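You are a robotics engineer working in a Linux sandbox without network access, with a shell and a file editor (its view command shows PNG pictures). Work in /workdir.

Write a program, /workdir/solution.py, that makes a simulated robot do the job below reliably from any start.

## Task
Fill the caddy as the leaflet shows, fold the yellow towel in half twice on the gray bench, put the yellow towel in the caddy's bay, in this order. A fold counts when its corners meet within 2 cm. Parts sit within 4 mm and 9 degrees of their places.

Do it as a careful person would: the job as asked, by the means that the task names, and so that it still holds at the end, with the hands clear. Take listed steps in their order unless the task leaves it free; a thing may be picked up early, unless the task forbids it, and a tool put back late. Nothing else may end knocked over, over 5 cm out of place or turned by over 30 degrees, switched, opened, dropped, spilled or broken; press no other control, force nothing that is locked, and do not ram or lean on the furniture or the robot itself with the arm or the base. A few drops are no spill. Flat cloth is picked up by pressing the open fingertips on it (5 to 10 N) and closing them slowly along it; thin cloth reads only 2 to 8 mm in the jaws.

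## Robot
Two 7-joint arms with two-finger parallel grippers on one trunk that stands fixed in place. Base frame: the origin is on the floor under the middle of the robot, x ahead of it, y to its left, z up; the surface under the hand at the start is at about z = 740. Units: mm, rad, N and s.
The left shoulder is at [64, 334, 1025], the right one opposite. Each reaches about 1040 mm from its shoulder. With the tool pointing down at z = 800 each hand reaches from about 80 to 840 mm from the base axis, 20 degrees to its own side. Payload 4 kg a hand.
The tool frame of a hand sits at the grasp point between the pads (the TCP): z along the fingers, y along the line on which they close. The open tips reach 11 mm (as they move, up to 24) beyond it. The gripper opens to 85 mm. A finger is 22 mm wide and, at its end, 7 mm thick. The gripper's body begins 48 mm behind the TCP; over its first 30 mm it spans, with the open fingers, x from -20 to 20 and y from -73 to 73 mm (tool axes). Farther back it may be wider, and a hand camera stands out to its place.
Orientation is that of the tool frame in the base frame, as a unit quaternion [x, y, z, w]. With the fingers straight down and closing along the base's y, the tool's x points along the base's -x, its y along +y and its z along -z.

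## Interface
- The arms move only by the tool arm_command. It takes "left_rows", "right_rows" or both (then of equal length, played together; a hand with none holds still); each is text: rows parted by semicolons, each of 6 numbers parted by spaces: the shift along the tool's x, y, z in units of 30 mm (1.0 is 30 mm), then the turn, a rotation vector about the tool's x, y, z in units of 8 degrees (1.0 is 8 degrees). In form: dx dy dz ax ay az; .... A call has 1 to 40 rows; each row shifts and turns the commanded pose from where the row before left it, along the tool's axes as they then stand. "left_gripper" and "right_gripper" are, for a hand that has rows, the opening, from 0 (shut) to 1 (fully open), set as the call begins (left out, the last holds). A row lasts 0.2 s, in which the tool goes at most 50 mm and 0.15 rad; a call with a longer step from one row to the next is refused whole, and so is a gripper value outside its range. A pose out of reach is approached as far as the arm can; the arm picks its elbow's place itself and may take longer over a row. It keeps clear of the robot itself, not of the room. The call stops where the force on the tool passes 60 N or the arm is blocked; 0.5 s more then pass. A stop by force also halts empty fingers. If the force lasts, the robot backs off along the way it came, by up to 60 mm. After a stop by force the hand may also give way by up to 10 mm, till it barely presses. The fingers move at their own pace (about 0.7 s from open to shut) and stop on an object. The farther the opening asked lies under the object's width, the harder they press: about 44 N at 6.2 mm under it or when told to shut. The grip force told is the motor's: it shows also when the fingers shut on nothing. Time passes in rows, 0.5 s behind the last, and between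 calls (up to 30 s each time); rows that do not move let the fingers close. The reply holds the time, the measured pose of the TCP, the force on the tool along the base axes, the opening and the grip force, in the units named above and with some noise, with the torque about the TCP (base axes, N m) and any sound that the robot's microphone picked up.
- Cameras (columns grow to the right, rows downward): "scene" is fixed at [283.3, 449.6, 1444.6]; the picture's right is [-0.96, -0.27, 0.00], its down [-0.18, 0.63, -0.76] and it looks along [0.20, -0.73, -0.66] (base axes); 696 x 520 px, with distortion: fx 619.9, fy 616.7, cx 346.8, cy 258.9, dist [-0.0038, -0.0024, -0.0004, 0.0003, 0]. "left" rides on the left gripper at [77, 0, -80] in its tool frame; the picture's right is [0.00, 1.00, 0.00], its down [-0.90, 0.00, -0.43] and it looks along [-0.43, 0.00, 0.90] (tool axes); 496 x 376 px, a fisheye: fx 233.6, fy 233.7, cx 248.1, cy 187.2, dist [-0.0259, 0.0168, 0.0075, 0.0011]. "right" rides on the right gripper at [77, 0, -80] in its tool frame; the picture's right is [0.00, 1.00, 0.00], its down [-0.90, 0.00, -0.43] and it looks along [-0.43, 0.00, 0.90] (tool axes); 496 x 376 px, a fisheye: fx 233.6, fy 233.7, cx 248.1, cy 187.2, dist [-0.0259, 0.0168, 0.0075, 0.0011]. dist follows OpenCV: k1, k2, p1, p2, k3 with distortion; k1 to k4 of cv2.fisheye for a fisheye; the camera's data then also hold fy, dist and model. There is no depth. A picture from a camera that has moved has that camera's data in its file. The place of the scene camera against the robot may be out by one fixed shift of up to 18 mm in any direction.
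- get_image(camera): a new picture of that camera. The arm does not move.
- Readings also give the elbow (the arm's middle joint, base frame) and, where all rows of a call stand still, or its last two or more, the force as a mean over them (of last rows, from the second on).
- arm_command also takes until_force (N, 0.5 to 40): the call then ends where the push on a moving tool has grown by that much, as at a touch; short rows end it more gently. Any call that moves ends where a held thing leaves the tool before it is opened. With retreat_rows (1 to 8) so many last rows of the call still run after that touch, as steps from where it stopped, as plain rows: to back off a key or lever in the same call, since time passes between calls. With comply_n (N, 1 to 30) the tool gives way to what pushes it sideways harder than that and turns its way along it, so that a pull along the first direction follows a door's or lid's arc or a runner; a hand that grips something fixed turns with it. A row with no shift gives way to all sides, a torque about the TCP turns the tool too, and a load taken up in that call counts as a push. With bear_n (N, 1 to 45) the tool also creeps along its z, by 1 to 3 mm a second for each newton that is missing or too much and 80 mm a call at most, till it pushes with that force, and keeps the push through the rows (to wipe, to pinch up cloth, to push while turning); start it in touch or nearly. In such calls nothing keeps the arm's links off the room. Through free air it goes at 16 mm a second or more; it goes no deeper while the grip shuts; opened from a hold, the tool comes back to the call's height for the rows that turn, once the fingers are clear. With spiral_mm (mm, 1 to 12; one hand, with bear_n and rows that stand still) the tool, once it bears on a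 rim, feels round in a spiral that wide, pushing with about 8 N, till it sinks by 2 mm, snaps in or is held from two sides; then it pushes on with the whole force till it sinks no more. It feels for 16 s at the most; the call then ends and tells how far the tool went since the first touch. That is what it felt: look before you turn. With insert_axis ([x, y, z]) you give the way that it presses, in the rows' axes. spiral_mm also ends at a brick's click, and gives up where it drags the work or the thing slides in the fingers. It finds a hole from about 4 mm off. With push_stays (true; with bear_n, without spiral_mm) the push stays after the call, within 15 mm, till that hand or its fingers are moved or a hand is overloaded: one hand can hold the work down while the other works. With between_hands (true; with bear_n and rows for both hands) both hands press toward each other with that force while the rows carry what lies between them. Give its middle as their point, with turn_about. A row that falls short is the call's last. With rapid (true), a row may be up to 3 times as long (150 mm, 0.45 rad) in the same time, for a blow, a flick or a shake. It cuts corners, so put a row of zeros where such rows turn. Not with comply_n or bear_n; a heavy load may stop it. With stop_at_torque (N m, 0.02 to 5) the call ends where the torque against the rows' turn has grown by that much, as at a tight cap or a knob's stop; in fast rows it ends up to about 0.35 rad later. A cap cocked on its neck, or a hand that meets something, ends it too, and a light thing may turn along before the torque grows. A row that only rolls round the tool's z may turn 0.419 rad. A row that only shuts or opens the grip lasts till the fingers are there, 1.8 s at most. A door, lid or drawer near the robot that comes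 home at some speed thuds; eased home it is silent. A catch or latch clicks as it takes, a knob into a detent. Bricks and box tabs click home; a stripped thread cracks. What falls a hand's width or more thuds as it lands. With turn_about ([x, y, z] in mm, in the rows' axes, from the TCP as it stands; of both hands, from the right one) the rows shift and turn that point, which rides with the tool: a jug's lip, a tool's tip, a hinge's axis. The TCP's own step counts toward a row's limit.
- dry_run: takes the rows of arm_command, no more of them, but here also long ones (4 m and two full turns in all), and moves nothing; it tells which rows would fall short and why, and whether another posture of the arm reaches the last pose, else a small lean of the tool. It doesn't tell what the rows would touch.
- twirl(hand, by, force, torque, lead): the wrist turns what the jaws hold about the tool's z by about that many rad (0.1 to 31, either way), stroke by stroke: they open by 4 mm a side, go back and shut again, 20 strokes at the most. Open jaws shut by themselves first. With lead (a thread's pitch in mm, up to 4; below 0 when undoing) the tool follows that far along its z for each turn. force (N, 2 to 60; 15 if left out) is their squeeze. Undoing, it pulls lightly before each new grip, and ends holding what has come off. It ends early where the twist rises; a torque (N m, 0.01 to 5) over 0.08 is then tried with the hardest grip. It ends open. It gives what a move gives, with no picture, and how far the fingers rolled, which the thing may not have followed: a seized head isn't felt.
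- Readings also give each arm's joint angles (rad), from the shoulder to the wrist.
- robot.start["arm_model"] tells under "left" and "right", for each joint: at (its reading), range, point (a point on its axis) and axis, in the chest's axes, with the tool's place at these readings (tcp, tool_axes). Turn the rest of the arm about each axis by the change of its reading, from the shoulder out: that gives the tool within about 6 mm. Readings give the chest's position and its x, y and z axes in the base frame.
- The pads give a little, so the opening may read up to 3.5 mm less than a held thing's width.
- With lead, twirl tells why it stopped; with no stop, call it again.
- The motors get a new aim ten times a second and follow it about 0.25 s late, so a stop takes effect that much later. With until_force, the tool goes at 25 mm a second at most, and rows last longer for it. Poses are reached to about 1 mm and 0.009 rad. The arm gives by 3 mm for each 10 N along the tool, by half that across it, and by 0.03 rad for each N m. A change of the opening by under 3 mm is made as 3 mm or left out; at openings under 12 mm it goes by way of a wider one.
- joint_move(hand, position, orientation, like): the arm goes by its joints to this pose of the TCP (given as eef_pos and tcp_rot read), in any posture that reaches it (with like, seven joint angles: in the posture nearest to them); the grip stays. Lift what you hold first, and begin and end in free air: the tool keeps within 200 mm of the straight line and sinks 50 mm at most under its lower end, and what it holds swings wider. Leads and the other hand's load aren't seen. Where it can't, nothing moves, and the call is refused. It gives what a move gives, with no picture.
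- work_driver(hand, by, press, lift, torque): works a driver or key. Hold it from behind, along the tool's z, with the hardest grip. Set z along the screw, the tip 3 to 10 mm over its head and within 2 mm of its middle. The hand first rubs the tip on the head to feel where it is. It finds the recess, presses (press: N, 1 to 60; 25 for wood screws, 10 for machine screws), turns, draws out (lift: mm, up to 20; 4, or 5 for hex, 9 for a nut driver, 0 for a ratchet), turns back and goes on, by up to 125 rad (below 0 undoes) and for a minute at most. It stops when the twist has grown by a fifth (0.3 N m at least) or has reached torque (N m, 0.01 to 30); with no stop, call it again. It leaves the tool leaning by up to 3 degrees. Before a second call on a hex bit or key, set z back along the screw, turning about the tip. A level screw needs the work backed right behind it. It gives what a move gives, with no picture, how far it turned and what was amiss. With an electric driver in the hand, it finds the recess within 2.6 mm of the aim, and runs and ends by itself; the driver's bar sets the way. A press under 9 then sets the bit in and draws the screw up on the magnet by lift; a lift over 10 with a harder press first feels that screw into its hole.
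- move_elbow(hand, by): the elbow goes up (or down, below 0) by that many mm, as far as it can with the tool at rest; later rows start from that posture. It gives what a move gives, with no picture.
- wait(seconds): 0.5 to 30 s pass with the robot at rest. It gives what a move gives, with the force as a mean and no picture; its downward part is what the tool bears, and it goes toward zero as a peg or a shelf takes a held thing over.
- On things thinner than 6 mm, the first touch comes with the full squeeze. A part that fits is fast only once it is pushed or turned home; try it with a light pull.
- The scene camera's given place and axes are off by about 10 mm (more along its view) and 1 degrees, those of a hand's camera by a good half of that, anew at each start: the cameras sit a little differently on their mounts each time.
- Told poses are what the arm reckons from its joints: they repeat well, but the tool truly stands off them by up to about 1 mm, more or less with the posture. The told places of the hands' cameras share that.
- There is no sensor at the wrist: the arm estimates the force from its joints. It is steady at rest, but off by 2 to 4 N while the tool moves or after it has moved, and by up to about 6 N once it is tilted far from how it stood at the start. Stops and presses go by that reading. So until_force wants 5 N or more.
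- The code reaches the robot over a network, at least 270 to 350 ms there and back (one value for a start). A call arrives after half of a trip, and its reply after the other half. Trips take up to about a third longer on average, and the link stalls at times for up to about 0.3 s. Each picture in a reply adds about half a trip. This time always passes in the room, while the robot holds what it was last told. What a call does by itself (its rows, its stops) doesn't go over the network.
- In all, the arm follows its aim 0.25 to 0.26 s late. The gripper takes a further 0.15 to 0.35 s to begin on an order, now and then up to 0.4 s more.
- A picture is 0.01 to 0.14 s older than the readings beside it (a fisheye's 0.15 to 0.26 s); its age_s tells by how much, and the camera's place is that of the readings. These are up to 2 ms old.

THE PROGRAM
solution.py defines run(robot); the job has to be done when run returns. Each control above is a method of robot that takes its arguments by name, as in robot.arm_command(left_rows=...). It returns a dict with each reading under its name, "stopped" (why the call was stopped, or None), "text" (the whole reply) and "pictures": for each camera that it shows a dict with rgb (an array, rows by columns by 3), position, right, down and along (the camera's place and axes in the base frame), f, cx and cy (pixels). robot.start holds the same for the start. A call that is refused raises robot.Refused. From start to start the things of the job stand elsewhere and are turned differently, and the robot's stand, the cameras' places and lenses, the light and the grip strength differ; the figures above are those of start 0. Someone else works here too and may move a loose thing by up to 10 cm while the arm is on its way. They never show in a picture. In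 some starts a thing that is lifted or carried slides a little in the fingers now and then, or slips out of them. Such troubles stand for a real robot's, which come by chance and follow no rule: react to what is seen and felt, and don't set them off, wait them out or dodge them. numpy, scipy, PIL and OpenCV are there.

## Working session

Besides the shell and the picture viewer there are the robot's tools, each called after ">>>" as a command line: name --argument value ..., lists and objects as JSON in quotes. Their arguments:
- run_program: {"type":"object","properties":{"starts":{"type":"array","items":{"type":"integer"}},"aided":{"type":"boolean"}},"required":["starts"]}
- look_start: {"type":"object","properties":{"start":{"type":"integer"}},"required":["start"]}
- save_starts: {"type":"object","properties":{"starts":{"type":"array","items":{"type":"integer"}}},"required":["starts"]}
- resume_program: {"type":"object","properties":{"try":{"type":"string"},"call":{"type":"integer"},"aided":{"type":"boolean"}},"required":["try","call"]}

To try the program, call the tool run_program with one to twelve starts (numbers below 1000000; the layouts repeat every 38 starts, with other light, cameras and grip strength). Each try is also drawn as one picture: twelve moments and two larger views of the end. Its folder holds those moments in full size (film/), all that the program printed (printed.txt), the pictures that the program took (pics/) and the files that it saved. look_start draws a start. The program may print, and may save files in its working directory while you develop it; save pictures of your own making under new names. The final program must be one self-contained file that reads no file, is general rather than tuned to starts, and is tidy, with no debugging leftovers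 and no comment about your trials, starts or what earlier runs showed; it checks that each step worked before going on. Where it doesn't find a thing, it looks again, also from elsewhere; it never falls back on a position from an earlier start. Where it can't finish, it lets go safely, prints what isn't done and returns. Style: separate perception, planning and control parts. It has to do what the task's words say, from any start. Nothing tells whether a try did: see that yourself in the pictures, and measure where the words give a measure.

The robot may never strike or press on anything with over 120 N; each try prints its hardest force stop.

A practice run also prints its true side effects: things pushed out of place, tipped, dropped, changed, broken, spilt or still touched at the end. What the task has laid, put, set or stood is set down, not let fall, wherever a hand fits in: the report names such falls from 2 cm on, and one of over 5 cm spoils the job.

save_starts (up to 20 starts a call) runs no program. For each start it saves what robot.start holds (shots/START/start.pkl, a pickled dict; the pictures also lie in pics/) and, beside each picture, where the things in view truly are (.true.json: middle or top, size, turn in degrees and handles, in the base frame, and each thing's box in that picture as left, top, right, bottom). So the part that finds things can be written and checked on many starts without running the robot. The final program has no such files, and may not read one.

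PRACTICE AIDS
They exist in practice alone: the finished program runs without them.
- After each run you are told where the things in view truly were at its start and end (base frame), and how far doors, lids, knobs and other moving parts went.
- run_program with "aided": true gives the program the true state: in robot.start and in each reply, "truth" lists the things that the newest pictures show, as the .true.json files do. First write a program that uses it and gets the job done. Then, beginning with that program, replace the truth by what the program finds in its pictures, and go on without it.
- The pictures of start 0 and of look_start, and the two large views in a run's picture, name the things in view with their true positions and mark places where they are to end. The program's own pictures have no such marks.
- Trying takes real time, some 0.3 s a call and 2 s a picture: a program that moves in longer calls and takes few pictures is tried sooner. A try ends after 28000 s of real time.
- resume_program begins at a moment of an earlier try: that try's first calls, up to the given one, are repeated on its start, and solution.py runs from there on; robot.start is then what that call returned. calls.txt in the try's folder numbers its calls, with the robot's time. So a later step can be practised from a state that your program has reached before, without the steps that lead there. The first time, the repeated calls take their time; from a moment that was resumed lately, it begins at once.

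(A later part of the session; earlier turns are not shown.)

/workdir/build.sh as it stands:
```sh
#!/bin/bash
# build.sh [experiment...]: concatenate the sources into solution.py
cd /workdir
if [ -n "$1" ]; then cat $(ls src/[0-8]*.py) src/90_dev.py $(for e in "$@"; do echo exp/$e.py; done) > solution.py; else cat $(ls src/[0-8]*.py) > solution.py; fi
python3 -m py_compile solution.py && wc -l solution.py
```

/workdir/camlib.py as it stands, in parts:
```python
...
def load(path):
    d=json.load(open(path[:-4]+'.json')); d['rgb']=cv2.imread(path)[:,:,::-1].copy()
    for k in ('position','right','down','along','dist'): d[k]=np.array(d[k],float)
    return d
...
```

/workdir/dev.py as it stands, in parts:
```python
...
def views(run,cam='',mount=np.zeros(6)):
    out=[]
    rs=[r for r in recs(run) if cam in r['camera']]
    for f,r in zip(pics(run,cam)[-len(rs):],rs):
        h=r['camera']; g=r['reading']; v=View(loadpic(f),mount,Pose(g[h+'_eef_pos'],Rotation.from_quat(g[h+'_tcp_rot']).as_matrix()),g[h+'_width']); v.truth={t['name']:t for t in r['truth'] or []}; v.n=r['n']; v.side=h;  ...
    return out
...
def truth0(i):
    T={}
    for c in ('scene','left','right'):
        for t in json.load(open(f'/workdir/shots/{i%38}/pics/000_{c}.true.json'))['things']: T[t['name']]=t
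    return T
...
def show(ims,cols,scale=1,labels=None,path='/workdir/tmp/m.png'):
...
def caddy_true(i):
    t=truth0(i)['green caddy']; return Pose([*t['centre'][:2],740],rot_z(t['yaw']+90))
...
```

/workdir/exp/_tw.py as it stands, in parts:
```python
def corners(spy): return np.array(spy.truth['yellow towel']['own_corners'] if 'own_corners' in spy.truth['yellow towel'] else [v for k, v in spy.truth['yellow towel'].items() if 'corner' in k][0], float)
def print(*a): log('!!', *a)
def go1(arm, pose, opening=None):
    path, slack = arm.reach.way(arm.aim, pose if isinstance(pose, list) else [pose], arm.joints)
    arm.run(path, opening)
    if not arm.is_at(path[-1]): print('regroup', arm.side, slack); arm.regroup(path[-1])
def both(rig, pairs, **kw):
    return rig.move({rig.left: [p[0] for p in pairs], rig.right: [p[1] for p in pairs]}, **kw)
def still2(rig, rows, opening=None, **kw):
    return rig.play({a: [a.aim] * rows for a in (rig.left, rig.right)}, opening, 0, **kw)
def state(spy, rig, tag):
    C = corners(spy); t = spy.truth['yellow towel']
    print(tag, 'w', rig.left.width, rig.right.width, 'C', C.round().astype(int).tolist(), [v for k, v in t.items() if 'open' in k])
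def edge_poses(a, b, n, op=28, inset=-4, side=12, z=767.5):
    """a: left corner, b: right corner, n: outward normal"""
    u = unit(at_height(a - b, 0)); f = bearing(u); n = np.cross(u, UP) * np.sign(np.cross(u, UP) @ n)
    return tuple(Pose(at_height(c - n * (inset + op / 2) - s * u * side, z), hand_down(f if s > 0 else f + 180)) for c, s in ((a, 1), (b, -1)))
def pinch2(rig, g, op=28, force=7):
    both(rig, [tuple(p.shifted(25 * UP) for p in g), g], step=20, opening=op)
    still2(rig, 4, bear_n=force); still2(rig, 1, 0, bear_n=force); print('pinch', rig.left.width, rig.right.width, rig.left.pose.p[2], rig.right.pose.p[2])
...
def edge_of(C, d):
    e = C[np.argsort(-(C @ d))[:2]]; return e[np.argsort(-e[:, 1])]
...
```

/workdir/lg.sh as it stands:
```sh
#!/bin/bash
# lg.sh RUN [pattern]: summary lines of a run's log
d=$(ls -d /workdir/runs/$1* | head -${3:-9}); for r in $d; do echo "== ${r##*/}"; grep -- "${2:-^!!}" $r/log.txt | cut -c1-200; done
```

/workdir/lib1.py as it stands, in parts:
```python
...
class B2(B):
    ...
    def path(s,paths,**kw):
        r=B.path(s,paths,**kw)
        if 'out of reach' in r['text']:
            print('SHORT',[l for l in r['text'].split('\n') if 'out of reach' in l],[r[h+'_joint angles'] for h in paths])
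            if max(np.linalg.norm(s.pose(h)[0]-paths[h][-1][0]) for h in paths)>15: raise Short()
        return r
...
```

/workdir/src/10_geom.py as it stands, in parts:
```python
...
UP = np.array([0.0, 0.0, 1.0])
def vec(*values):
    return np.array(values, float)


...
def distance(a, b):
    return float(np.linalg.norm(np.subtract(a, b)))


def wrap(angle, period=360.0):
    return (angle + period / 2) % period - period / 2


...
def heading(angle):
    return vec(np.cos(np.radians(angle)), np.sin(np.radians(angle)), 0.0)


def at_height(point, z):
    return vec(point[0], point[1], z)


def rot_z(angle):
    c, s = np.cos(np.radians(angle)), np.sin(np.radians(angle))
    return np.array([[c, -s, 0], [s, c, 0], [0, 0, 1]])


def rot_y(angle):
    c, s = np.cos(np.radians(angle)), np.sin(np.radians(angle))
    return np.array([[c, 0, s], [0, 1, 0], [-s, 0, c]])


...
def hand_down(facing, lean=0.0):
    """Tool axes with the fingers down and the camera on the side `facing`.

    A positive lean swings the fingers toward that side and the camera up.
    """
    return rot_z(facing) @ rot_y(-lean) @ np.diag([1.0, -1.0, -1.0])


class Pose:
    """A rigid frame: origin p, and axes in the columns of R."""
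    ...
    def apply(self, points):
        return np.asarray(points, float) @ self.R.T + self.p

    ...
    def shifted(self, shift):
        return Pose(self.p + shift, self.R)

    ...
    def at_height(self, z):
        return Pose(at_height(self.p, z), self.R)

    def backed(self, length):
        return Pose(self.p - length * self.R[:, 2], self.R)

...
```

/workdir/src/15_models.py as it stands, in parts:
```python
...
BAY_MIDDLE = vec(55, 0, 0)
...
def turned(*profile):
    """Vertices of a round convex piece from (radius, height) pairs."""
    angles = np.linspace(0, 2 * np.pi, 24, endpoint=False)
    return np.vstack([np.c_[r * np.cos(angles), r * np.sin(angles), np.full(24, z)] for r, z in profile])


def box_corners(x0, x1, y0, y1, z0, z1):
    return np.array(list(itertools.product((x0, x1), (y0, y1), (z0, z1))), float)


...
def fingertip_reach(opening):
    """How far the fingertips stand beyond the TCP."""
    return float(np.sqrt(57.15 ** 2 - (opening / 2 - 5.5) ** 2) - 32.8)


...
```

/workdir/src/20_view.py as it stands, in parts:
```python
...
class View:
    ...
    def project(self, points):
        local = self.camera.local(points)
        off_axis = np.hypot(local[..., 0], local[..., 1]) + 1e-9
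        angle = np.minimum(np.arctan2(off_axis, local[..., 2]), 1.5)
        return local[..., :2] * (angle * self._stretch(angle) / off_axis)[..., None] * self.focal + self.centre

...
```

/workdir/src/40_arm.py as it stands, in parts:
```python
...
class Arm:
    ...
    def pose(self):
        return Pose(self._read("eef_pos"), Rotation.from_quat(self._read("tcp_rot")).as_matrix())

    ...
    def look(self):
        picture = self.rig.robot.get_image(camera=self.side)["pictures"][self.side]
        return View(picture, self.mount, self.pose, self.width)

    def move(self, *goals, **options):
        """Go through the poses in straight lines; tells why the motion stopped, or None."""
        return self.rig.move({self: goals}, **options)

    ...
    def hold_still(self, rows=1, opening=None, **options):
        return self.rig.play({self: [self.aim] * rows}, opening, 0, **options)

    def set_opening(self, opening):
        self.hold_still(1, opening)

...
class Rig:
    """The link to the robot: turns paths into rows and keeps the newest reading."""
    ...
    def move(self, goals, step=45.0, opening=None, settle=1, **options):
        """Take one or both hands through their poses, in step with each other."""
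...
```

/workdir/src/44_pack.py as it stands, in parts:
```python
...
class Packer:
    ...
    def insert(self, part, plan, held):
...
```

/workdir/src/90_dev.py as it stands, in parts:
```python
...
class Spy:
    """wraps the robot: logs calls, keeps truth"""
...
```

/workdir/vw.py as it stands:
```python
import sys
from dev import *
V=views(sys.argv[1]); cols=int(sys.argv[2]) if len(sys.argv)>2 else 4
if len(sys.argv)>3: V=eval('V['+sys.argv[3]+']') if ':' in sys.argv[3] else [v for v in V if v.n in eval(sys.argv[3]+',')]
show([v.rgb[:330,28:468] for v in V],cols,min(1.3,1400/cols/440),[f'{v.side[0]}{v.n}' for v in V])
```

```bash
cd /workdir; cat > tmp/t20.py <<'E'
import sys; sys.path.insert(0,'/workdir')
from dev import *
for i in range(38):
    T=truth0(i); b=T['gray bench']['top']; c=T['green caddy']; C=caddy_true(i)
    cs=C.apply(box_corners(-156,156,-106,106,0,0)); lf=[t for n,t in T.items() if 'leaf' in n or 'instr' in n]
    tw=T['yellow towel']
    print(i,'x0',round(b[0]-390),'yL',round(b[1]+690),'caddy',C.p[:2].round(),round(wrap(C.yaw)),'left',cs[:,1].max().round(),'room',round(b[1]+690-cs[:,1].max()),'bay',C.apply(BAY_MIDDLE)[:2].round(),'tw',np.round(tw['centre'][:2]), [ (np.round(t.get('centre',t.get('top'))[:2]),t.get('yaw')) for t in lf])
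print(truth0(0)['yellow towel']); print(truth0(0).keys())
st=pickle.load(open('shots/0/start.pkl','rb')); print(st['arm_model']['left']['range'])
E
python3 tmp/t20.py; grep -n "lay1\|fold1\|pinch" runs/020_start7/log.txt | cut -c1-170; sed -n '50,80p' runs/020_start7/calls.txt | cut -c1-120
```

```text
0 x0 295 yL 570 caddy [ 531. -200.] 1 left -91.0 room 661 bay [ 586. -199.] tw [590.  35.] []
1 x0 245 yL 470 caddy [ 492. -258.] 10 left -127.0 room 597 bay [ 546. -248.] tw [488. -94.] []
2 x0 245 yL 420 caddy [ 509. -322.] -3 left -208.0 room 628 bay [ 564. -325.] tw [471. -54.] [(array([ 824., -253.]), -80.0)]
3 x0 345 yL 570 caddy [ 558. -109.] -17 left 38.0 room 532 bay [ 611. -125.] tw [668.  41.] []
4 x0 195 yL 570 caddy [ 421. -172.] -3 left -58.0 room 628 bay [ 476. -175.] tw [418.  70.] [(array([ 769., -122.]), -96.0)]
5 x0 245 yL 420 caddy [ 455. -274.] 8 left -147.0 room 567 bay [ 509. -266.] tw [522. -87.] []
6 x0 245 yL 470 caddy [ 516. -273.] -3 left -159.0 room 629 bay [ 571. -276.] tw [454.  -5.] []
7 x0 345 yL 520 caddy [ 610. -217.] 6 left -95.0 room 615 bay [ 665. -211.] tw [596.  51.] []
8 x0 395 yL 420 caddy [ 664. -323.] -6 left -201.0 room 621 bay [ 719. -329.] tw [696. -34.] []
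9 x0 295 yL 470 caddy [ 516. -207.] 10 left -76.0 room 546 bay [ 570. -197.] tw [600. -42.] [(array([ 875., -238.]), -84.0)]
10 x0 395 yL 520 caddy [ 598. -179.] 0 left -73.0 room 593 bay [ 653. -179.] tw [616.  -7.] []
11 x0 345 yL 520 caddy [ 601. -213.] -3 left -99.0 room 619 bay [ 656. -216.] tw [555.  72.] []
12 x0 245 yL 470 caddy [ 459. -243.] -11 left -109.0 room 579 bay [ 513. -253.] tw [547. -18.] []
13 x0 195 yL 520 caddy [ 468. -142.] -6 left -20.0 room 540 bay [ 523. -148.] tw [404.  46.] [(array([ 783., -175.]), -83.0)]
14 x0 295 yL 520 caddy [ 550. -224.] -2 left -113.0 room 633 bay [ 605. -226.] tw [493.  76.] []
15 x0 295 yL 420 caddy [ 515. -375.] 0 left -269.0 room 689 bay [ 570. -375.] tw [511. -98.] []
16 x0 395 yL 520 caddy [ 627. -218.] 7 left -94.0 room 614 bay [ 682. -211.] tw [647.  61.] []
17 x0 345 yL 470 caddy [ 594. -255.] -2 left -144.0 room 614 bay [ 649. -257.] tw [558. -28.] []
18 x0 345 yL 420 caddy [ 623. -326.] -9 left -197.0 room 617 bay [ 677. -335.] tw [ 584. -125.] []
19 x0 245 yL 420 caddy [ 445. -270.] 8 left -143.0 room 563 bay [ 499. -262.] tw [535.  -9.] [(array([ 796., -296.]), -75.0)]
20 x0 195 yL 420 caddy [ 454. -315.] 12 left -179.0 room 599 bay [ 508. -304.] tw [486. -85.] [(array([ 781., -279.]), -86.0)]
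6:!! pinch 0.0 0.0 766.2 766.1
18:!! lay1 w 85.1 85.1 C [[411, -30, 761], [615, -35, 742], [645, 280, 741], [374, 267, 749]] [0.81]
22:!! pinch 2.5 2.1 766.0 769.7
40:!! fold1 w 85.1 85.1 C [[450, 19, 745], [453, 16, 741], [460, 333, 741], [474, 330, 745]] [0.49]
50 115.6 s joint_move
51 118.0 s arm_command
52 121.0 s arm_command
53 122.6 s arm_command
54 128.1 s arm_command
55 128.6 s get_image
56 134.2 s arm_command
57 134.6 s get_image
58 136.3 s arm_command
59 137.9 s arm_command
60 141.9 s arm_command
61 142.3 s get_image
62 145.4 s arm_command
63 148.0 s arm_command
64 150.1 s arm_command
65 155.1 s arm_command
66 155.5 s get_image
67 161.2 s arm_command
68 161.7 s get_image
69 166.8 s arm_command
70 167.1 s get_image
71 169.0 s arm_command
72 169.4 s get_image
73 169.8 s get_image
74 171.4 s arm_command
75 173.7 s arm_command
76 174.0 s get_imageTraceback (most recent call last):
  File "/workdir/tmp/t20.py", line 4, in <module>
    T=truth0(i); b=T['gray bench']['top']; c=T['green caddy']; C=caddy_true(i)
                   ~^^^^^^^^^^^^^^
KeyError: 'gray bench'
```

```bash
cd /workdir; cat > exp/t5.py <<'E'
def run(robot):
    spy = Spy(robot); rig = Rig(spy); L, R = rig.left, rig.right
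    R.look()
    go1(L, Pose([450, 560, 1000], hand_down(90)))
    trials = [(110, 85, 7, 13), (200, 60, 7, 13), (110, 60, 20, 13), (200, 85, 7, 4), (155, 45, 35, 13)]
    for k, (y, op, force, side) in enumerate(trials):
        g = Pose([456 + side, y, 748], hand_down(-180)).backed(fingertip_reach(op))
        go1(R, [g.at_height(850), g], op)
        R.hold_still(6, bear_n=force); z = R.pose.p[2]; R.hold_still(1, 0, bear_n=force); print('pinch', y, op, force, side, z, R.width)
        R.move(g.at_height(810), step=15, opening=0); R.look(); state(spy, rig, '  up')
        R.move(g.at_height(773), step=15)
        R.hold_still(1, op)
        R.move(g.at_height(840), step=15); R.look(); state(spy, rig, '  after')
E
./build.sh _tw t5
```

```text
2035 solution.py
```

>>> resume_program --try "020_start7" --call 76 --aided true

```text
start 7: the program ran to its end; ended at 264 s after 47 calls; force stops 0; side effects: none; picture: runs/023_start7/film.png
truly, at the start (base frame, mm): green caddy middle [610.0, -217.0, 755.0], turned -84.0 degrees; bamboo rib middle [623.0, -454.0, 776.0], turned -87.0 degrees; blue rib middle [666.0, -452.0, 776.0], turned -87.0 degrees; red rib middle [580.0, -456.0, 776.0], turned -87.0 degrees; slip jar middle [785.0, -543.0, 765.0], turned -40.0 degrees; texture roller middle [496.0, -630.0, 773.0], turned 53.0 degrees; round stamp middle [565.0, -584.0, 766.0], turned 108.0 degrees; square stamp middle [616.0, -376.0, 775.0], turned -11.0 degrees; slip brush middle [388.0, -425.0, 819.0], turned -87.0 degrees; yellow towel middle [596.0, 51.0, 758.0], its own corners [[558.0, 61.0, 743.0], [508.0, 123.0, 764.0], [673.0, 19.0, 741.0], [651.0, -46.0, 748.0]], 24% lying open; gray bench top [735.0, -170.0, 740.0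], turned -90.0 degrees; caddy's bay top [664.0, -211.0, 746.0], turned -84.0 degrees; drying board middle [525.0, -459.0, 754.0], turned -87.0 degrees
truly, at the end (base frame, mm): green caddy middle [610.0, -217.0, 755.0], turned -84.0 degrees; bamboo rib middle [623.0, -454.0, 776.0], turned -87.0 degrees; blue rib middle [666.0, -452.0, 776.0], turned -87.0 degrees; red rib middle [580.0, -456.0, 776.0], turned -87.0 degrees; slip jar middle [785.0, -543.0, 765.0], turned -40.0 degrees; texture roller middle [496.0, -630.0, 773.0], turned 53.0 degrees; round stamp middle [565.0, -584.0, 766.0], turned 108.0 degrees; square stamp middle [616.0, -376.0, 775.0], turned -11.0 degrees; yellow towel middle [489.0, 153.0, 749.0], its own corners [[409.0, 84.0, 752.0], [405.0, 76.0, 741.0], [407.0, 184.0, 742.0], [414.0, 215.0, 748.0]], 35% lying open; gray bench top [735.0, -170.0, 740.0], turned -90.0 degrees; caddy's bay top [664.0, -211.0, 746.0], turned -84.0 degrees
```

```bash
cd /workdir; ./lg.sh 023; python3 vw.py 023_start7 4 '-10:'
```

```text
== 023_start7
!! pinch 110 85 7 13 752.4 4.4
!!   up w 85.1 4.4 C [[438, 85, 746], [442, 75, 741], [432, 285, 741], [447, 283, 745]] [0.39]
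!!   after w 85.1 85.1 C [[429, 91, 745], [426, 76, 741], [433, 285, 741], [448, 285, 745]] [0.43]
!! pinch 200 60 7 13 760.3 4.0
!!   up w 85.1 3.6 C [[420, 75, 742], [421, 61, 741], [412, 231, 744], [439, 234, 760]] [0.39]
!!   after w 85.1 59.7 C [[421, 75, 743], [422, 61, 741], [412, 255, 741], [431, 250, 745]] [0.41]
!! pinch 110 60 20 13 759.8 4.4
!!   up w 85.1 4.4 C [[423, 91, 782], [420, 100, 744], [412, 262, 741], [430, 254, 744]] [0.36]
!!   after w 85.1 60.0 C [[420, 102, 754], [417, 92, 741], [412, 262, 741], [430, 255, 744]] [0.38]
!! pinch 200 85 7 4 752.4 7.6
!!   up w 85.1 4.4 C [[417, 96, 755], [411, 91, 741], [406, 201, 755], [429, 214, 790]] [0.32]
!!   after w 85.1 85.1 C [[419, 95, 755], [411, 91, 741], [411, 188, 747], [422, 217, 750]] [0.35]
!! pinch 155 45 35 13 756.6 4.0
!!   up w 85.1 3.6 C [[408, 87, 754], [404, 81, 741], [407, 184, 741], [414, 215, 747]] [0.33]
!!   after w 85.1 45.2 C [[409, 84, 752], [405, 76, 741], [407, 184, 742], [414, 215, 748]] [0.35]
```

View /workdir/tmp/m.png

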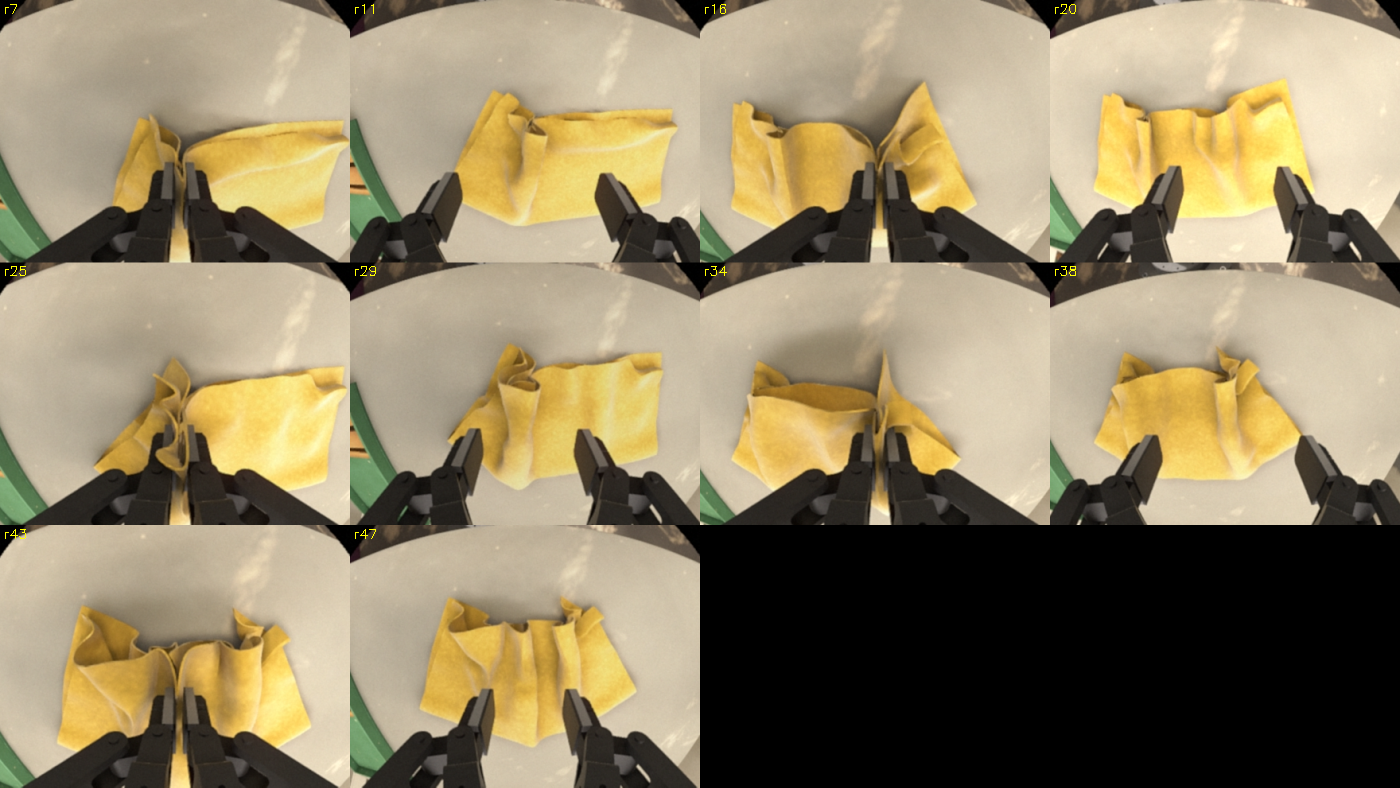

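```bash
cd /workdir; cat >> exp/_tw.py <<'E'
def pr(c, f, w, lean=0, splay=(0, 0)):
    return tuple(Pose(np.array(c, float) + s * w / 2 * heading(f + 90), rot_z(f) @ rot_y(-lean) @ hand_down(90 * s, k)) for s, k in zip((1, -1), splay))
def look_over(spy, rig, tag, c):
    both(rig, [tuple(a.aim.shifted(70 * UP) for a in (rig.left, rig.right))], step=25, settle=0)
    go1(rig.left, Pose([450, 480, 1000], hand_down(90)))
    go1(rig.right, Pose([c[0], c[1] - 60, 960], hand_down(-90, 15)), 85); rig.right.look(); state(spy, rig, tag)
E
cat > exp/t6.py <<'E'
def run(robot):
    spy = Spy(robot); rig = Rig(spy); L, R = rig.left, rig.right; X = vec(1, 0, 0); Y = vec(0, 1, 0)
    R.look(); print(R.reach.limit)
    g = edge_poses(*edge_of(corners(spy), -X), -X); W = distance(g[0].p, g[1].p); c = (g[0].p + g[1].p) / 2
    both(rig, [tuple(p.at_height(900) for p in g)], opening=28); pinch2(rig, g)
    xc, yt = 530, 160
    both(rig, [pr(at_height(c, 800), 0, W), pr([c[0] + 50, c[1], 980], 0, W), pr([480, 150, 1075], 0, W)] + [pr([480 + 50 * s, 150 + (yt + 70 - 150) * s, 1075], -90 * s, W, 0, (12 * s, 0)) for s in (0.2, 0.4, 0.6, 0.8, 1)], step=25, settle=6, opening=0); state(spy, rig, 'hang'); R.look()
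    both(rig, [pr([xc, yt + 30, 1040], -90, W, 0, (12, 0)), pr([xc, yt - 270, 830], -90, W, 15)], step=25, settle=1); R.look(); state(spy, rig, 'laid')
    C = corners(spy); e = C[np.argsort(-C[:, 1])[:2]]; e = e[np.argsort(-e[:, 0])]
    e = edge_poses(*e, Y, 44, 0, z=772); s = L.aim, R.aim; print('target', e[0].p, e[1].p)
    mid = tuple(Pose(at_height((a.p + b.p) / 2, 765 + 125), b.R) for a, b in zip(s, e))
    both(rig, [mid, tuple(p.shifted(12 * UP) for p in e), e], step=20, settle=2); R.look(); state(spy, rig, 'folded')
    still2(rig, 1, 28); state(spy, rig, 'opened')
    look_over(spy, rig, 'fold1', [xc, yt - 75])
E
./build.sh _tw t6
```

```text
2042 solution.py
```

>>> resume_program --try "020_start7" --call 61 --aided true

```text
start 7: the program ran to its end; ended at 176 s after 16 calls; force stops 0; side effects: none; picture: runs/024_start7/film.png
truly, at the start (base frame, mm): green caddy middle [610.0, -217.0, 755.0], turned -84.0 degrees; bamboo rib middle [623.0, -454.0, 776.0], turned -87.0 degrees; blue rib middle [666.0, -452.0, 776.0], turned -87.0 degrees; red rib middle [580.0, -456.0, 776.0], turned -87.0 degrees; slip jar middle [785.0, -543.0, 765.0], turned -40.0 degrees; texture roller middle [496.0, -630.0, 773.0], turned 53.0 degrees; round stamp middle [565.0, -584.0, 766.0], turned 108.0 degrees; square stamp middle [616.0, -376.0, 775.0], turned -11.0 degrees; slip brush middle [388.0, -425.0, 819.0], turned -87.0 degrees; yellow towel middle [596.0, 51.0, 758.0], its own corners [[558.0, 61.0, 743.0], [508.0, 123.0, 764.0], [673.0, 19.0, 741.0], [651.0, -46.0, 748.0]], 24% lying open; gray bench top [735.0, -170.0, 740.0], turned -90.0 degrees; caddy's bay top [664.0, -211.0, 746.0], turned -84.0 degrees; drying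 board middle [525.0, -459.0, 754.0], turned -87.0 degrees
truly, at the end (base frame, mm): green caddy middle [610.0, -217.0, 755.0], turned -84.0 degrees; blue rib middle [666.0, -452.0, 776.0], turned -87.0 degrees; slip jar middle [785.0, -543.0, 765.0], turned -40.0 degrees; square stamp middle [616.0, -376.0, 775.0], turned -11.0 degrees; slip brush middle [388.0, -425.0, 819.0], turned -87.0 degrees; yellow towel middle [523.0, 193.0, 752.0], its own corners [[373.0, 124.0, 741.0], [396.0, 137.0, 742.0], [686.0, 236.0, 741.0], [655.0, 186.0, 759.0]], 24% lying open; gray bench top [735.0, -170.0, 740.0], turned -90.0 degrees; caddy's bay top [664.0, -211.0, 746.0], turned -84.0 degrees
```

```bash
cd /workdir; ./lg.sh 024; python3 vw.py 024_start7 3 '-5:'; tail -2 runs/024_start7/calls.txt
```

```text
== 024_start7
!! [3.1 2.2 3.1 2.5 3.1 2.  3.1]
!! pinch 4.4 2.1 765.9 765.7
!! SHORT ['right hand out of reach, approached as far as the arm can: row 26 (row 26: joint 6, 7 at its end (1 is at the shoulder); short by 14.0 mm and 0.087 rad)']
!! hang w 2.5 1.5 C [[386, 127, 1043], [410, 151, 760], [703, 261, 797], [653, 271, 1050]] [0.09]
!! SHORT ['right hand out of reach, approached as far as the arm can: row 1 (row 1: joint 6, 7 at its end (1 is at the shoulder); short by 14.0 mm and 0.122 rad)']
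!! laid w 2.5 1.5 C [[386, 126, 1042], [409, 139, 759], [701, 253, 787], [661, 252, 1043]] [0.08]
!! target [689.6 230.7 772. ] [673.5 230.3 772. ]
!! SHORT ['right hand out of reach, approached as far as the arm can: row 1 (row 1: joint 6, 7 at its end (1 is at the shoulder); short by 10.0 mm and 0.017 rad)']
!! folded w 2.5 1.5 C [[392, 128, 1033], [405, 137, 751], [704, 235, 773], [663, 251, 1028]] [0.09]
!! opened w 28.3 27.6 C [[373, 124, 741], [396, 137, 742], [686, 236, 741], [655, 186, 759]] [0.24]
!! SHORT ['right hand out of reach, approached as far as the arm can: row 1 (row 1: joint 6, 7 at its end (1 is at the shoulder); short by 18.0 mm and 0.0 rad)']
!! fold1 w 28.3 85.1 C [[373, 124, 741], [396, 137, 742], [686, 236, 741], [655, 186, 759]] [0.24]
76 175.0 s arm_command
77 175.4 s get_image
```

View /workdir/tmp/m.png

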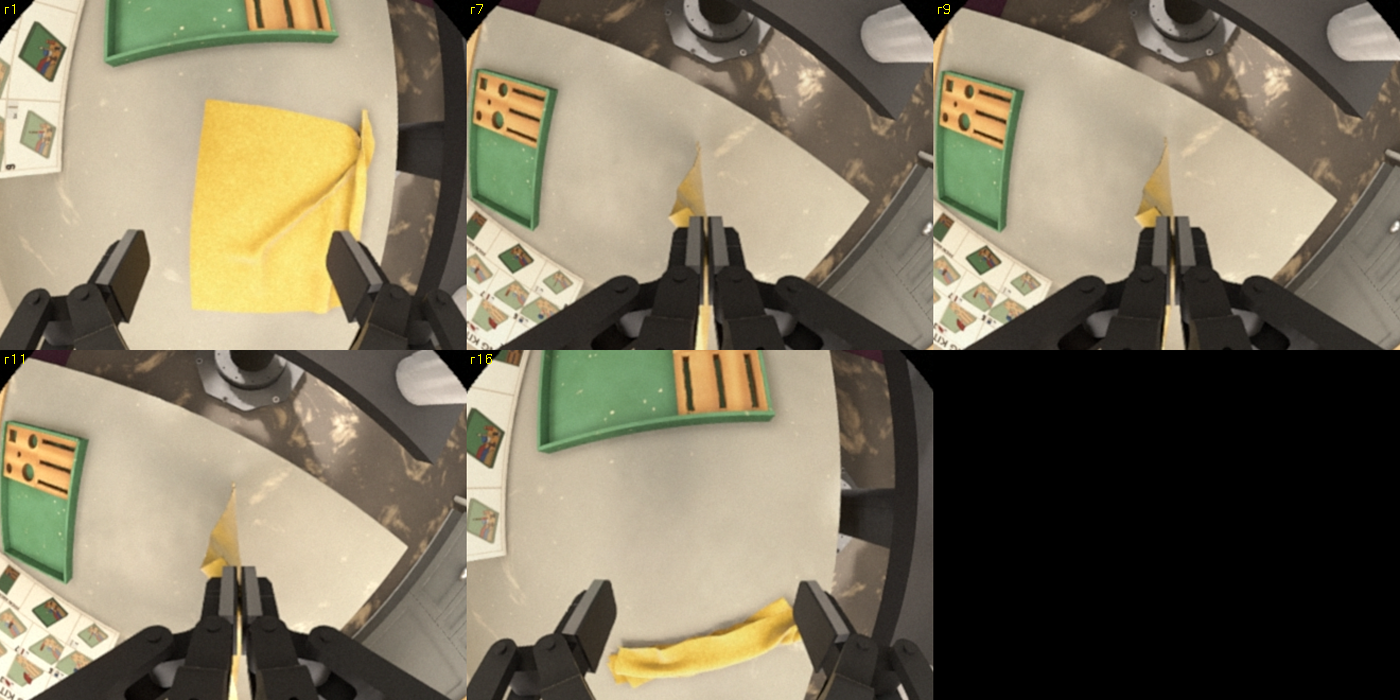

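```bash
cd /workdir; python3 - <<'E'
import re
s=open('exp/_tw.py').read()
s=s.replace("def pr(c, f, w, lean=0, splay=(0, 0)):","def flip(p): return Pose(p.p, p.R @ rot_z(180))\ndef pr2(*a): l, r = pr(*a); return l, flip(r)\ndef pr(c, f, w, lean=0, splay=(0, 0)):")
open('exp/_tw.py','w').write(s)
s=open('exp/t6.py').read()
s=s.replace('pr(','pr2(').replace("    both(rig, [tuple(p.at_height(900) for p in g)], opening=28);","    g = g[0], flip(g[1]); go1(R, g[1].at_height(900), 28); go1(L, g[0].at_height(900), 28);").replace("s = L.aim, R.aim;","s = L.aim, R.aim; e = e[0], flip(e[1]);").replace('1075','1068')
open('exp/t6.py','w').write(s)
E
./build.sh _tw t6
```

```text
2044 solution.py
```

>>> resume_program --try "020_start7" --call 61 --aided true

```text
start 7: the program ran to its end; ended at 188 s after 17 calls; force stops 0; side effects: none; picture: runs/025_start7/film.png
truly, at the start (base frame, mm): green caddy middle [610.0, -217.0, 755.0], turned -84.0 degrees; bamboo rib middle [623.0, -454.0, 776.0], turned -87.0 degrees; blue rib middle [666.0, -452.0, 776.0], turned -87.0 degrees; red rib middle [580.0, -456.0, 776.0], turned -87.0 degrees; slip jar middle [785.0, -543.0, 765.0], turned -40.0 degrees; texture roller middle [496.0, -630.0, 773.0], turned 53.0 degrees; round stamp middle [565.0, -584.0, 766.0], turned 108.0 degrees; square stamp middle [616.0, -376.0, 775.0], turned -11.0 degrees; slip brush middle [388.0, -425.0, 819.0], turned -87.0 degrees; yellow towel middle [596.0, 51.0, 758.0], its own corners [[558.0, 61.0, 743.0], [508.0, 123.0, 764.0], [673.0, 19.0, 741.0], [651.0, -46.0, 748.0]], 24% lying open; gray bench top [735.0, -170.0, 740.0], turned -90.0 degrees; caddy's bay top [664.0, -211.0, 746.0], turned -84.0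 degrees; drying board middle [525.0, -459.0, 754.0], turned -87.0 degrees
truly, at the end (base frame, mm): green caddy middle [610.0, -217.0, 755.0], turned -84.0 degrees; blue rib middle [666.0, -452.0, 776.0], turned -87.0 degrees; red rib middle [580.0, -456.0, 776.0], turned -87.0 degrees; slip jar middle [785.0, -543.0, 765.0], turned -40.0 degrees; square stamp middle [616.0, -376.0, 775.0], turned -11.0 degrees; slip brush middle [388.0, -425.0, 819.0], turned -87.0 degrees; yellow towel middle [555.0, 61.0, 743.0], its own corners [[396.0, 125.0, 742.0], [399.0, 131.0, 741.0], [714.0, 123.0, 741.0], [706.0, 112.0, 745.0]], 49% lying open; gray bench top [735.0, -170.0, 740.0], turned -90.0 degrees; caddy's bay top [664.0, -211.0, 746.0], turned -84.0 degrees
```

```bash
cd /workdir; ./lg.sh 025; python3 vw.py 025_start7 4 '-4:'; tail -1 runs/025_start7/calls.txt
```

```text
== 025_start7
!! [3.1 2.2 3.1 2.5 3.1 2.  3.1]
!! pinch 2.5 1.1 765.9 765.7
!! hang w 2.5 0.8 C [[378, 221, 1035], [409, 220, 753], [720, 220, 787], [684, 231, 1044]] [0.09]
!! laid w 2.5 0.8 C [[380, -125, 806], [397, 144, 741], [712, 115, 741], [680, -114, 807]] [0.86]
!! target [698.   94.2 772. ] [406.9 121.  772. ]
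!! folded w 2.5 0.8 C [[396, 119, 742], [399, 131, 741], [716, 122, 741], [709, 95, 748]] [0.48]
!! opened w 28.3 27.9 C [[394, 120, 742], [399, 130, 741], [714, 123, 741], [706, 106, 743]] [0.49]
!! fold1 w 28.3 85.1 C [[396, 125, 742], [399, 131, 741], [714, 123, 741], [706, 112, 745]] [0.49]
78 188.0 s get_image
```

View /workdir/tmp/m.png

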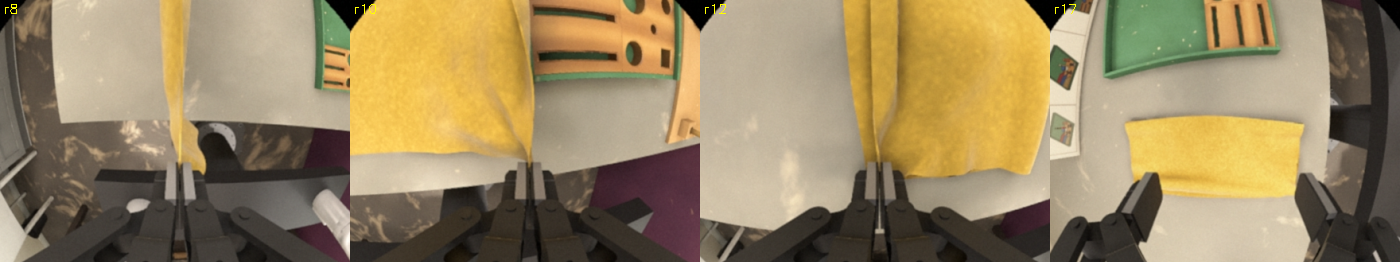

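```bash
cd /workdir; cat > exp/t7.py <<'E'
def spread(spy):
    C = corners(spy); return max(distance(a, b) for a in C for b in C)
def run(robot):
    spy = Spy(robot); rig = Rig(spy); L, R = rig.left, rig.right; X = vec(1, 0, 0); Y = vec(0, 1, 0)
    R.look(); C = corners(spy); xm = C[:, 0].mean(); yl, yr = 121 - 15, -9 + 9; W = yl - yr; yc = (yl + yr) / 2; op = 60; S = (-5, -5)
    g = pr([xm, yc, 748 + fingertip_reach(op)], 0, W, 0, S)
    both(rig, [pr([xm, yc, 900], 0, W + 160, 0, S), pr([xm, yc, 850], 0, W, 0, S), g], opening=op, step=30)
    still2(rig, 6, bear_n=7); still2(rig, 1, 0, bear_n=7); print('pinch', L.width, R.width, L.pose.p, R.pose.p); R.look(); L.look()
    P = lambda x, z, lean=0: pr([x, yc, z], 0, W, lean, S)
    both(rig, [P(xm, 930), P(430, 945)], step=15, settle=6, opening=0); state(spy, rig, 'hang'); R.look(); L.look()
    both(rig, [P(440, 905), P(590, 790), P(620, 772)], step=15, settle=2); state(spy, rig, 'laid'); R.look(); L.look()
    still2(rig, 1, 16); state(spy, rig, 'opened')
    both(rig, [P(622, 780), P(650, 786), P(660, 830)], step=8)
    look_over(spy, rig, 'fold2', [540, yc]); print('spread', spread(spy))
E
./build.sh _tw t7
```

```text
2044 solution.py
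```

>>> resume_program --try "025_start7" --call 78 --aided true

```text
start 7: the program ran to its end; ended at 229 s after 18 calls; force stops 0; side effects: none; picture: runs/026_start7/film.png
truly, at the start (base frame, mm): green caddy middle [610.0, -217.0, 755.0], turned -84.0 degrees; bamboo rib middle [623.0, -454.0, 776.0], turned -87.0 degrees; blue rib middle [666.0, -452.0, 776.0], turned -87.0 degrees; red rib middle [580.0, -456.0, 776.0], turned -87.0 degrees; slip jar middle [785.0, -543.0, 765.0], turned -40.0 degrees; texture roller middle [496.0, -630.0, 773.0], turned 53.0 degrees; round stamp middle [565.0, -584.0, 766.0], turned 108.0 degrees; square stamp middle [616.0, -376.0, 775.0], turned -11.0 degrees; slip brush middle [388.0, -425.0, 819.0], turned -87.0 degrees; yellow towel middle [596.0, 51.0, 758.0], its own corners [[558.0, 61.0, 743.0], [508.0, 123.0, 764.0], [673.0, 19.0, 741.0], [651.0, -46.0, 748.0]], 24% lying open; gray bench top [735.0, -170.0, 740.0], turned -90.0 degrees; caddy's bay top [664.0, -211.0, 746.0], turned -84.0 degrees; drying board middle [525.0, -459.0, 754.0], turned -87.0 degrees
truly, at the end (base frame, mm): green caddy middle [610.0, -217.0, 755.0], turned -84.0 degrees; bamboo rib middle [623.0, -454.0, 776.0], turned -87.0 degrees; blue rib middle [666.0, -452.0, 776.0], turned -87.0 degrees; red rib middle [580.0, -456.0, 776.0], turned -87.0 degrees; slip jar middle [785.0, -543.0, 765.0], turned -40.0 degrees; square stamp middle [616.0, -376.0, 775.0], turned -11.0 degrees; slip brush middle [388.0, -425.0, 819.0], turned -87.0 degrees; yellow towel middle [575.0, 35.0, 749.0], its own corners [[494.0, 95.0, 743.0], [466.0, 56.0, 742.0], [480.0, 61.0, 741.0], [516.0, 105.0, 754.0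]], 29% lying open; gray bench top [735.0, -170.0, 740.0], turned -90.0 degrees; caddy's bay top [664.0, -211.0, 746.0], turned -84.0 degrees; throwing kit leaflet middle [927.0, -164.0, 873.0], turned -96.0 degrees
```

```bash
cd /workdir; ./lg.sh 026; python3 vw.py 026_start7 4 '-7:'; tail -1 runs/026_start7/calls.txt
```

```text
== 026_start7
!! pinch 10.4 3.2 [555.1 105.  767.9] [555.5   3.7 765.9]
!! hang w 10.4 3.2 C [[427, 82, 782], [423, 65, 753], [443, 66, 757], [433, 102, 792]] [0.1]
!! laid w 10.4 3.2 C [[482, 85, 741], [459, 52, 742], [474, 58, 741], [511, 103, 755]] [0.24]
!! opened w 16.3 16.3 C [[482, 86, 741], [459, 52, 742], [474, 58, 741], [511, 104, 754]] [0.24]
!! fold2 w 16.3 85.1 C [[494, 95, 743], [466, 56, 742], [480, 61, 741], [516, 105, 754]] [0.29]
!! spread 71.02816342831905
96 229.1 s get_image
```

View /workdir/tmp/m.png

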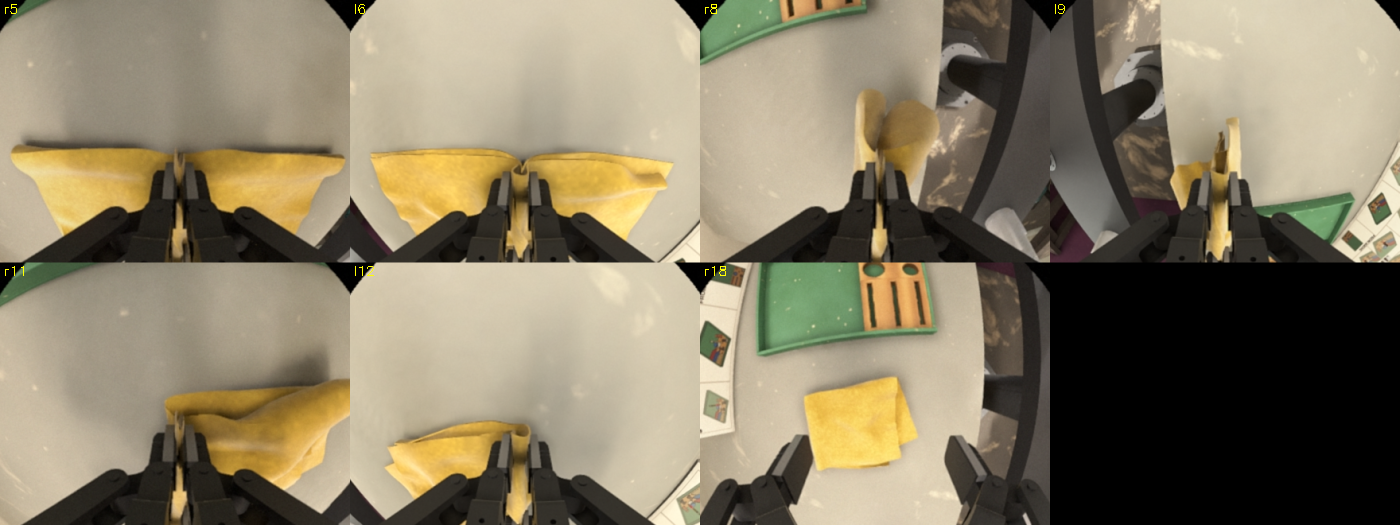

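```bash
cd /workdir; cat > tmp/zoom.py <<'E'
import sys; sys.path.insert(0,'/workdir')
from dev import *
ims=[];lab=[]
hw=int(sys.argv[2])
for a in sys.argv[3:]:
    run,ns=a.split(':'); run=[os.path.basename(d) for d in glob.glob(f'/workdir/runs/{run}*')][0]
    for v in views(run):
        if str(v.n) in ns.split(','):
            c=np.round(v.project(v.tool.apply(vec(0,0,20)))).astype(int)
            ims.append(v.rgb[c[1]-int(hw*.9):c[1]+int(hw*.6),c[0]-hw:c[0]+hw]); lab.append(f'{run[:3]} {v.side[0]}{v.n}')
cols=int(sys.argv[1]); show(ims,cols,1400/cols/2/hw,lab)
E
python3 tmp/zoom.py 4 60 026:5,6,9,12 023:7,16,25,34
```

```text
(no output)
```

View /workdir/tmp/m.png

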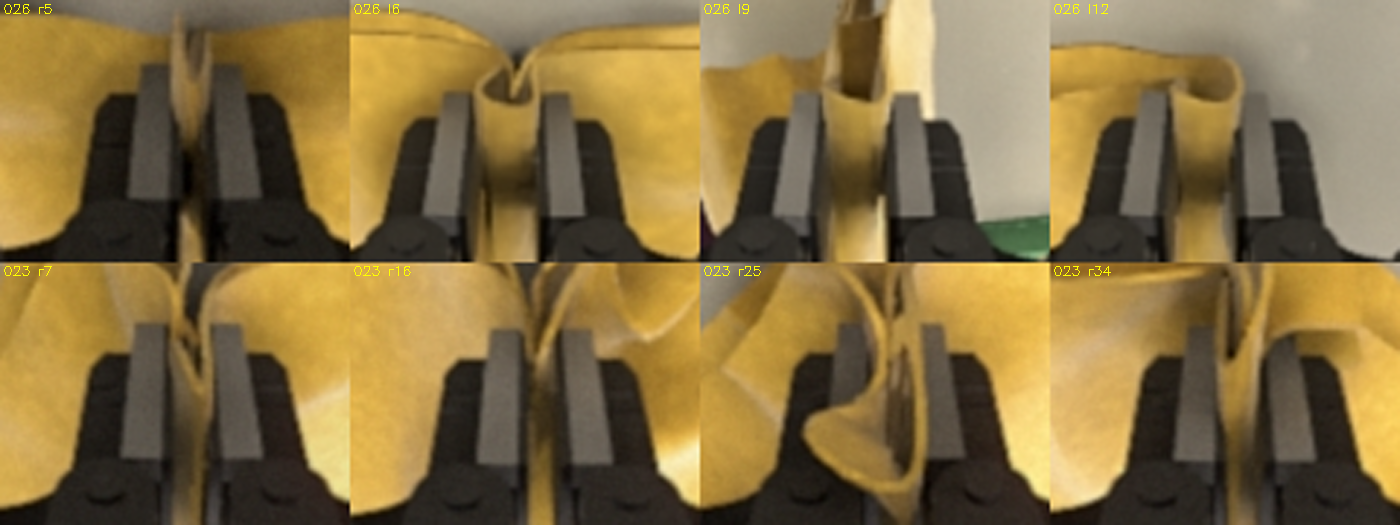

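```bash
cd /workdir; cat > exp/t8.py <<'E'
def spread(spy):
    C = corners(spy); return max(distance(a, b) for a in C for b in C)
def run(robot):
    spy = Spy(robot); rig = Rig(spy); L, R = rig.left, rig.right; X = vec(1, 0, 0); Y = vec(0, 1, 0)
    R.look(); xm = 555; yl, yr = 121 - 15, -9 + 9; W = yl - yr; yc = (yl + yr) / 2; op = 60; S = (-5, -5)
    home = L.pose; tip = home.apply(vec(0, 0, 24))
    for name, pose in (('same', home), ('shift', home.shifted(4 * X)), ('yaw', home.turned(rot_z(15), tip)), ('tilt', home.turned(rot_y(12), tip).shifted(2 * UP)), ('tilt-', home.turned(rot_y(-12), tip).shifted(2 * UP))):
        L.set_opening(18); L.move(pose); L.set_opening(0); L.move(home); L.look(); print(name, L.width)
        if L.width < 6.5: break
    P = lambda x, z, lean=0: pr([x, yc, z], 0, W, lean, S)
    both(rig, [P(xm, 930), P(430, 945)], step=15, settle=6, opening=0); state(spy, rig, 'hang'); R.look(); L.look()
    both(rig, [P(440, 905), P(590, 790), P(620, 772)], step=15, settle=2); state(spy, rig, 'laid'); R.look(); L.look()
    still2(rig, 1, 16); state(spy, rig, 'opened')
    both(rig, [P(622, 780), P(650, 786), P(660, 830)], step=8)
    look_over(spy, rig, 'fold2', [540, yc]); print('spread', spread(spy))
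E
./build.sh _tw t8; sed -n '79,86p' runs/026_start7/calls.txt
```

```text
2045 solution.py
79 188.5 s get_image
80 193.2 s arm_command
81 195.2 s arm_command
82 198.7 s arm_command
83 199.0 s get_image
84 199.5 s get_image
85 205.7 s arm_command
86 206.0 s get_image
```

>>> resume_program --try "026_start7" --call 82 --aided true

```text
start 7: the program ran to its end; ended at 258 s after 33 calls; force stops 0; side effects: none; picture: runs/027_start7/film.png
truly, at the start (base frame, mm): green caddy middle [610.0, -217.0, 755.0], turned -84.0 degrees; bamboo rib middle [623.0, -454.0, 776.0], turned -87.0 degrees; blue rib middle [666.0, -452.0, 776.0], turned -87.0 degrees; red rib middle [580.0, -456.0, 776.0], turned -87.0 degrees; slip jar middle [785.0, -543.0, 765.0], turned -40.0 degrees; texture roller middle [496.0, -630.0, 773.0], turned 53.0 degrees; round stamp middle [565.0, -584.0, 766.0], turned 108.0 degrees; square stamp middle [616.0, -376.0, 775.0], turned -11.0 degrees; slip brush middle [388.0, -425.0, 819.0], turned -87.0 degrees; yellow towel middle [596.0, 51.0, 758.0], its own corners [[558.0, 61.0, 743.0], [508.0, 123.0, 764.0], [673.0, 19.0, 741.0], [651.0, -46.0, 748.0]], 24% lying open; gray bench top [735.0, -170.0, 740.0], turned -90.0 degrees; caddy's bay top [664.0, -211.0, 746.0], turned -84.0 degrees; drying board middle [525.0, -459.0, 754.0], turned -87.0 degrees
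truly, at the end (base frame, mm): green caddy middle [610.0, -217.0, 755.0], turned -84.0 degrees; bamboo rib middle [623.0, -454.0, 776.0], turned -87.0 degrees; blue rib middle [666.0, -452.0, 776.0], turned -87.0 degrees; red rib middle [580.0, -456.0, 776.0], turned -87.0 degrees; slip jar middle [785.0, -543.0, 765.0], turned -40.0 degrees; square stamp middle [616.0, -376.0, 775.0], turned -11.0 degrees; slip brush middle [388.0, -425.0, 819.0], turned -87.0 degrees; yellow towel middle [577.0, 57.0, 745.0], its own corners [[508.0, 127.0, 746.0], [492.0, 123.0, 742.0], [494.0, 121.0, 741.0], [522.0, 133.0, 750.0]], 27% lying open; gray bench top [735.0, -170.0, 740.0], turned -90.0 degrees; caddy's bay top [664.0, -211.0, 746.0], turned -84.0 degrees; throwing kit leaflet middle [927.0, -164.0, 873.0], turned -96.0 degrees
```

```bash
cd /workdir; ./lg.sh 027; python3 vw.py 027_start7 4 '-8:'; tail -1 runs/027_start7/calls.txt
```

```text
== 027_start7
!! same 10.1
!! shift 9.1
!! yaw 9.1
!! tilt 3.6
!! hang w 3.6 3.2 C [[416, 105, 790], [418, 105, 771], [423, 104, 773], [433, 106, 793]] [0.09]
!! laid w 4.0 3.2 C [[492, 114, 746], [477, 108, 742], [481, 108, 741], [508, 123, 749]] [0.23]
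!! opened w 15.6 16.3 C [[498, 119, 747], [482, 113, 742], [484, 112, 741], [511, 125, 750]] [0.23]
!! fold2 w 15.6 85.1 C [[508, 127, 746], [492, 123, 742], [494, 121, 741], [522, 133, 750]] [0.27]
!! spread 32.61901286060018
115 257.5 s get_image
```

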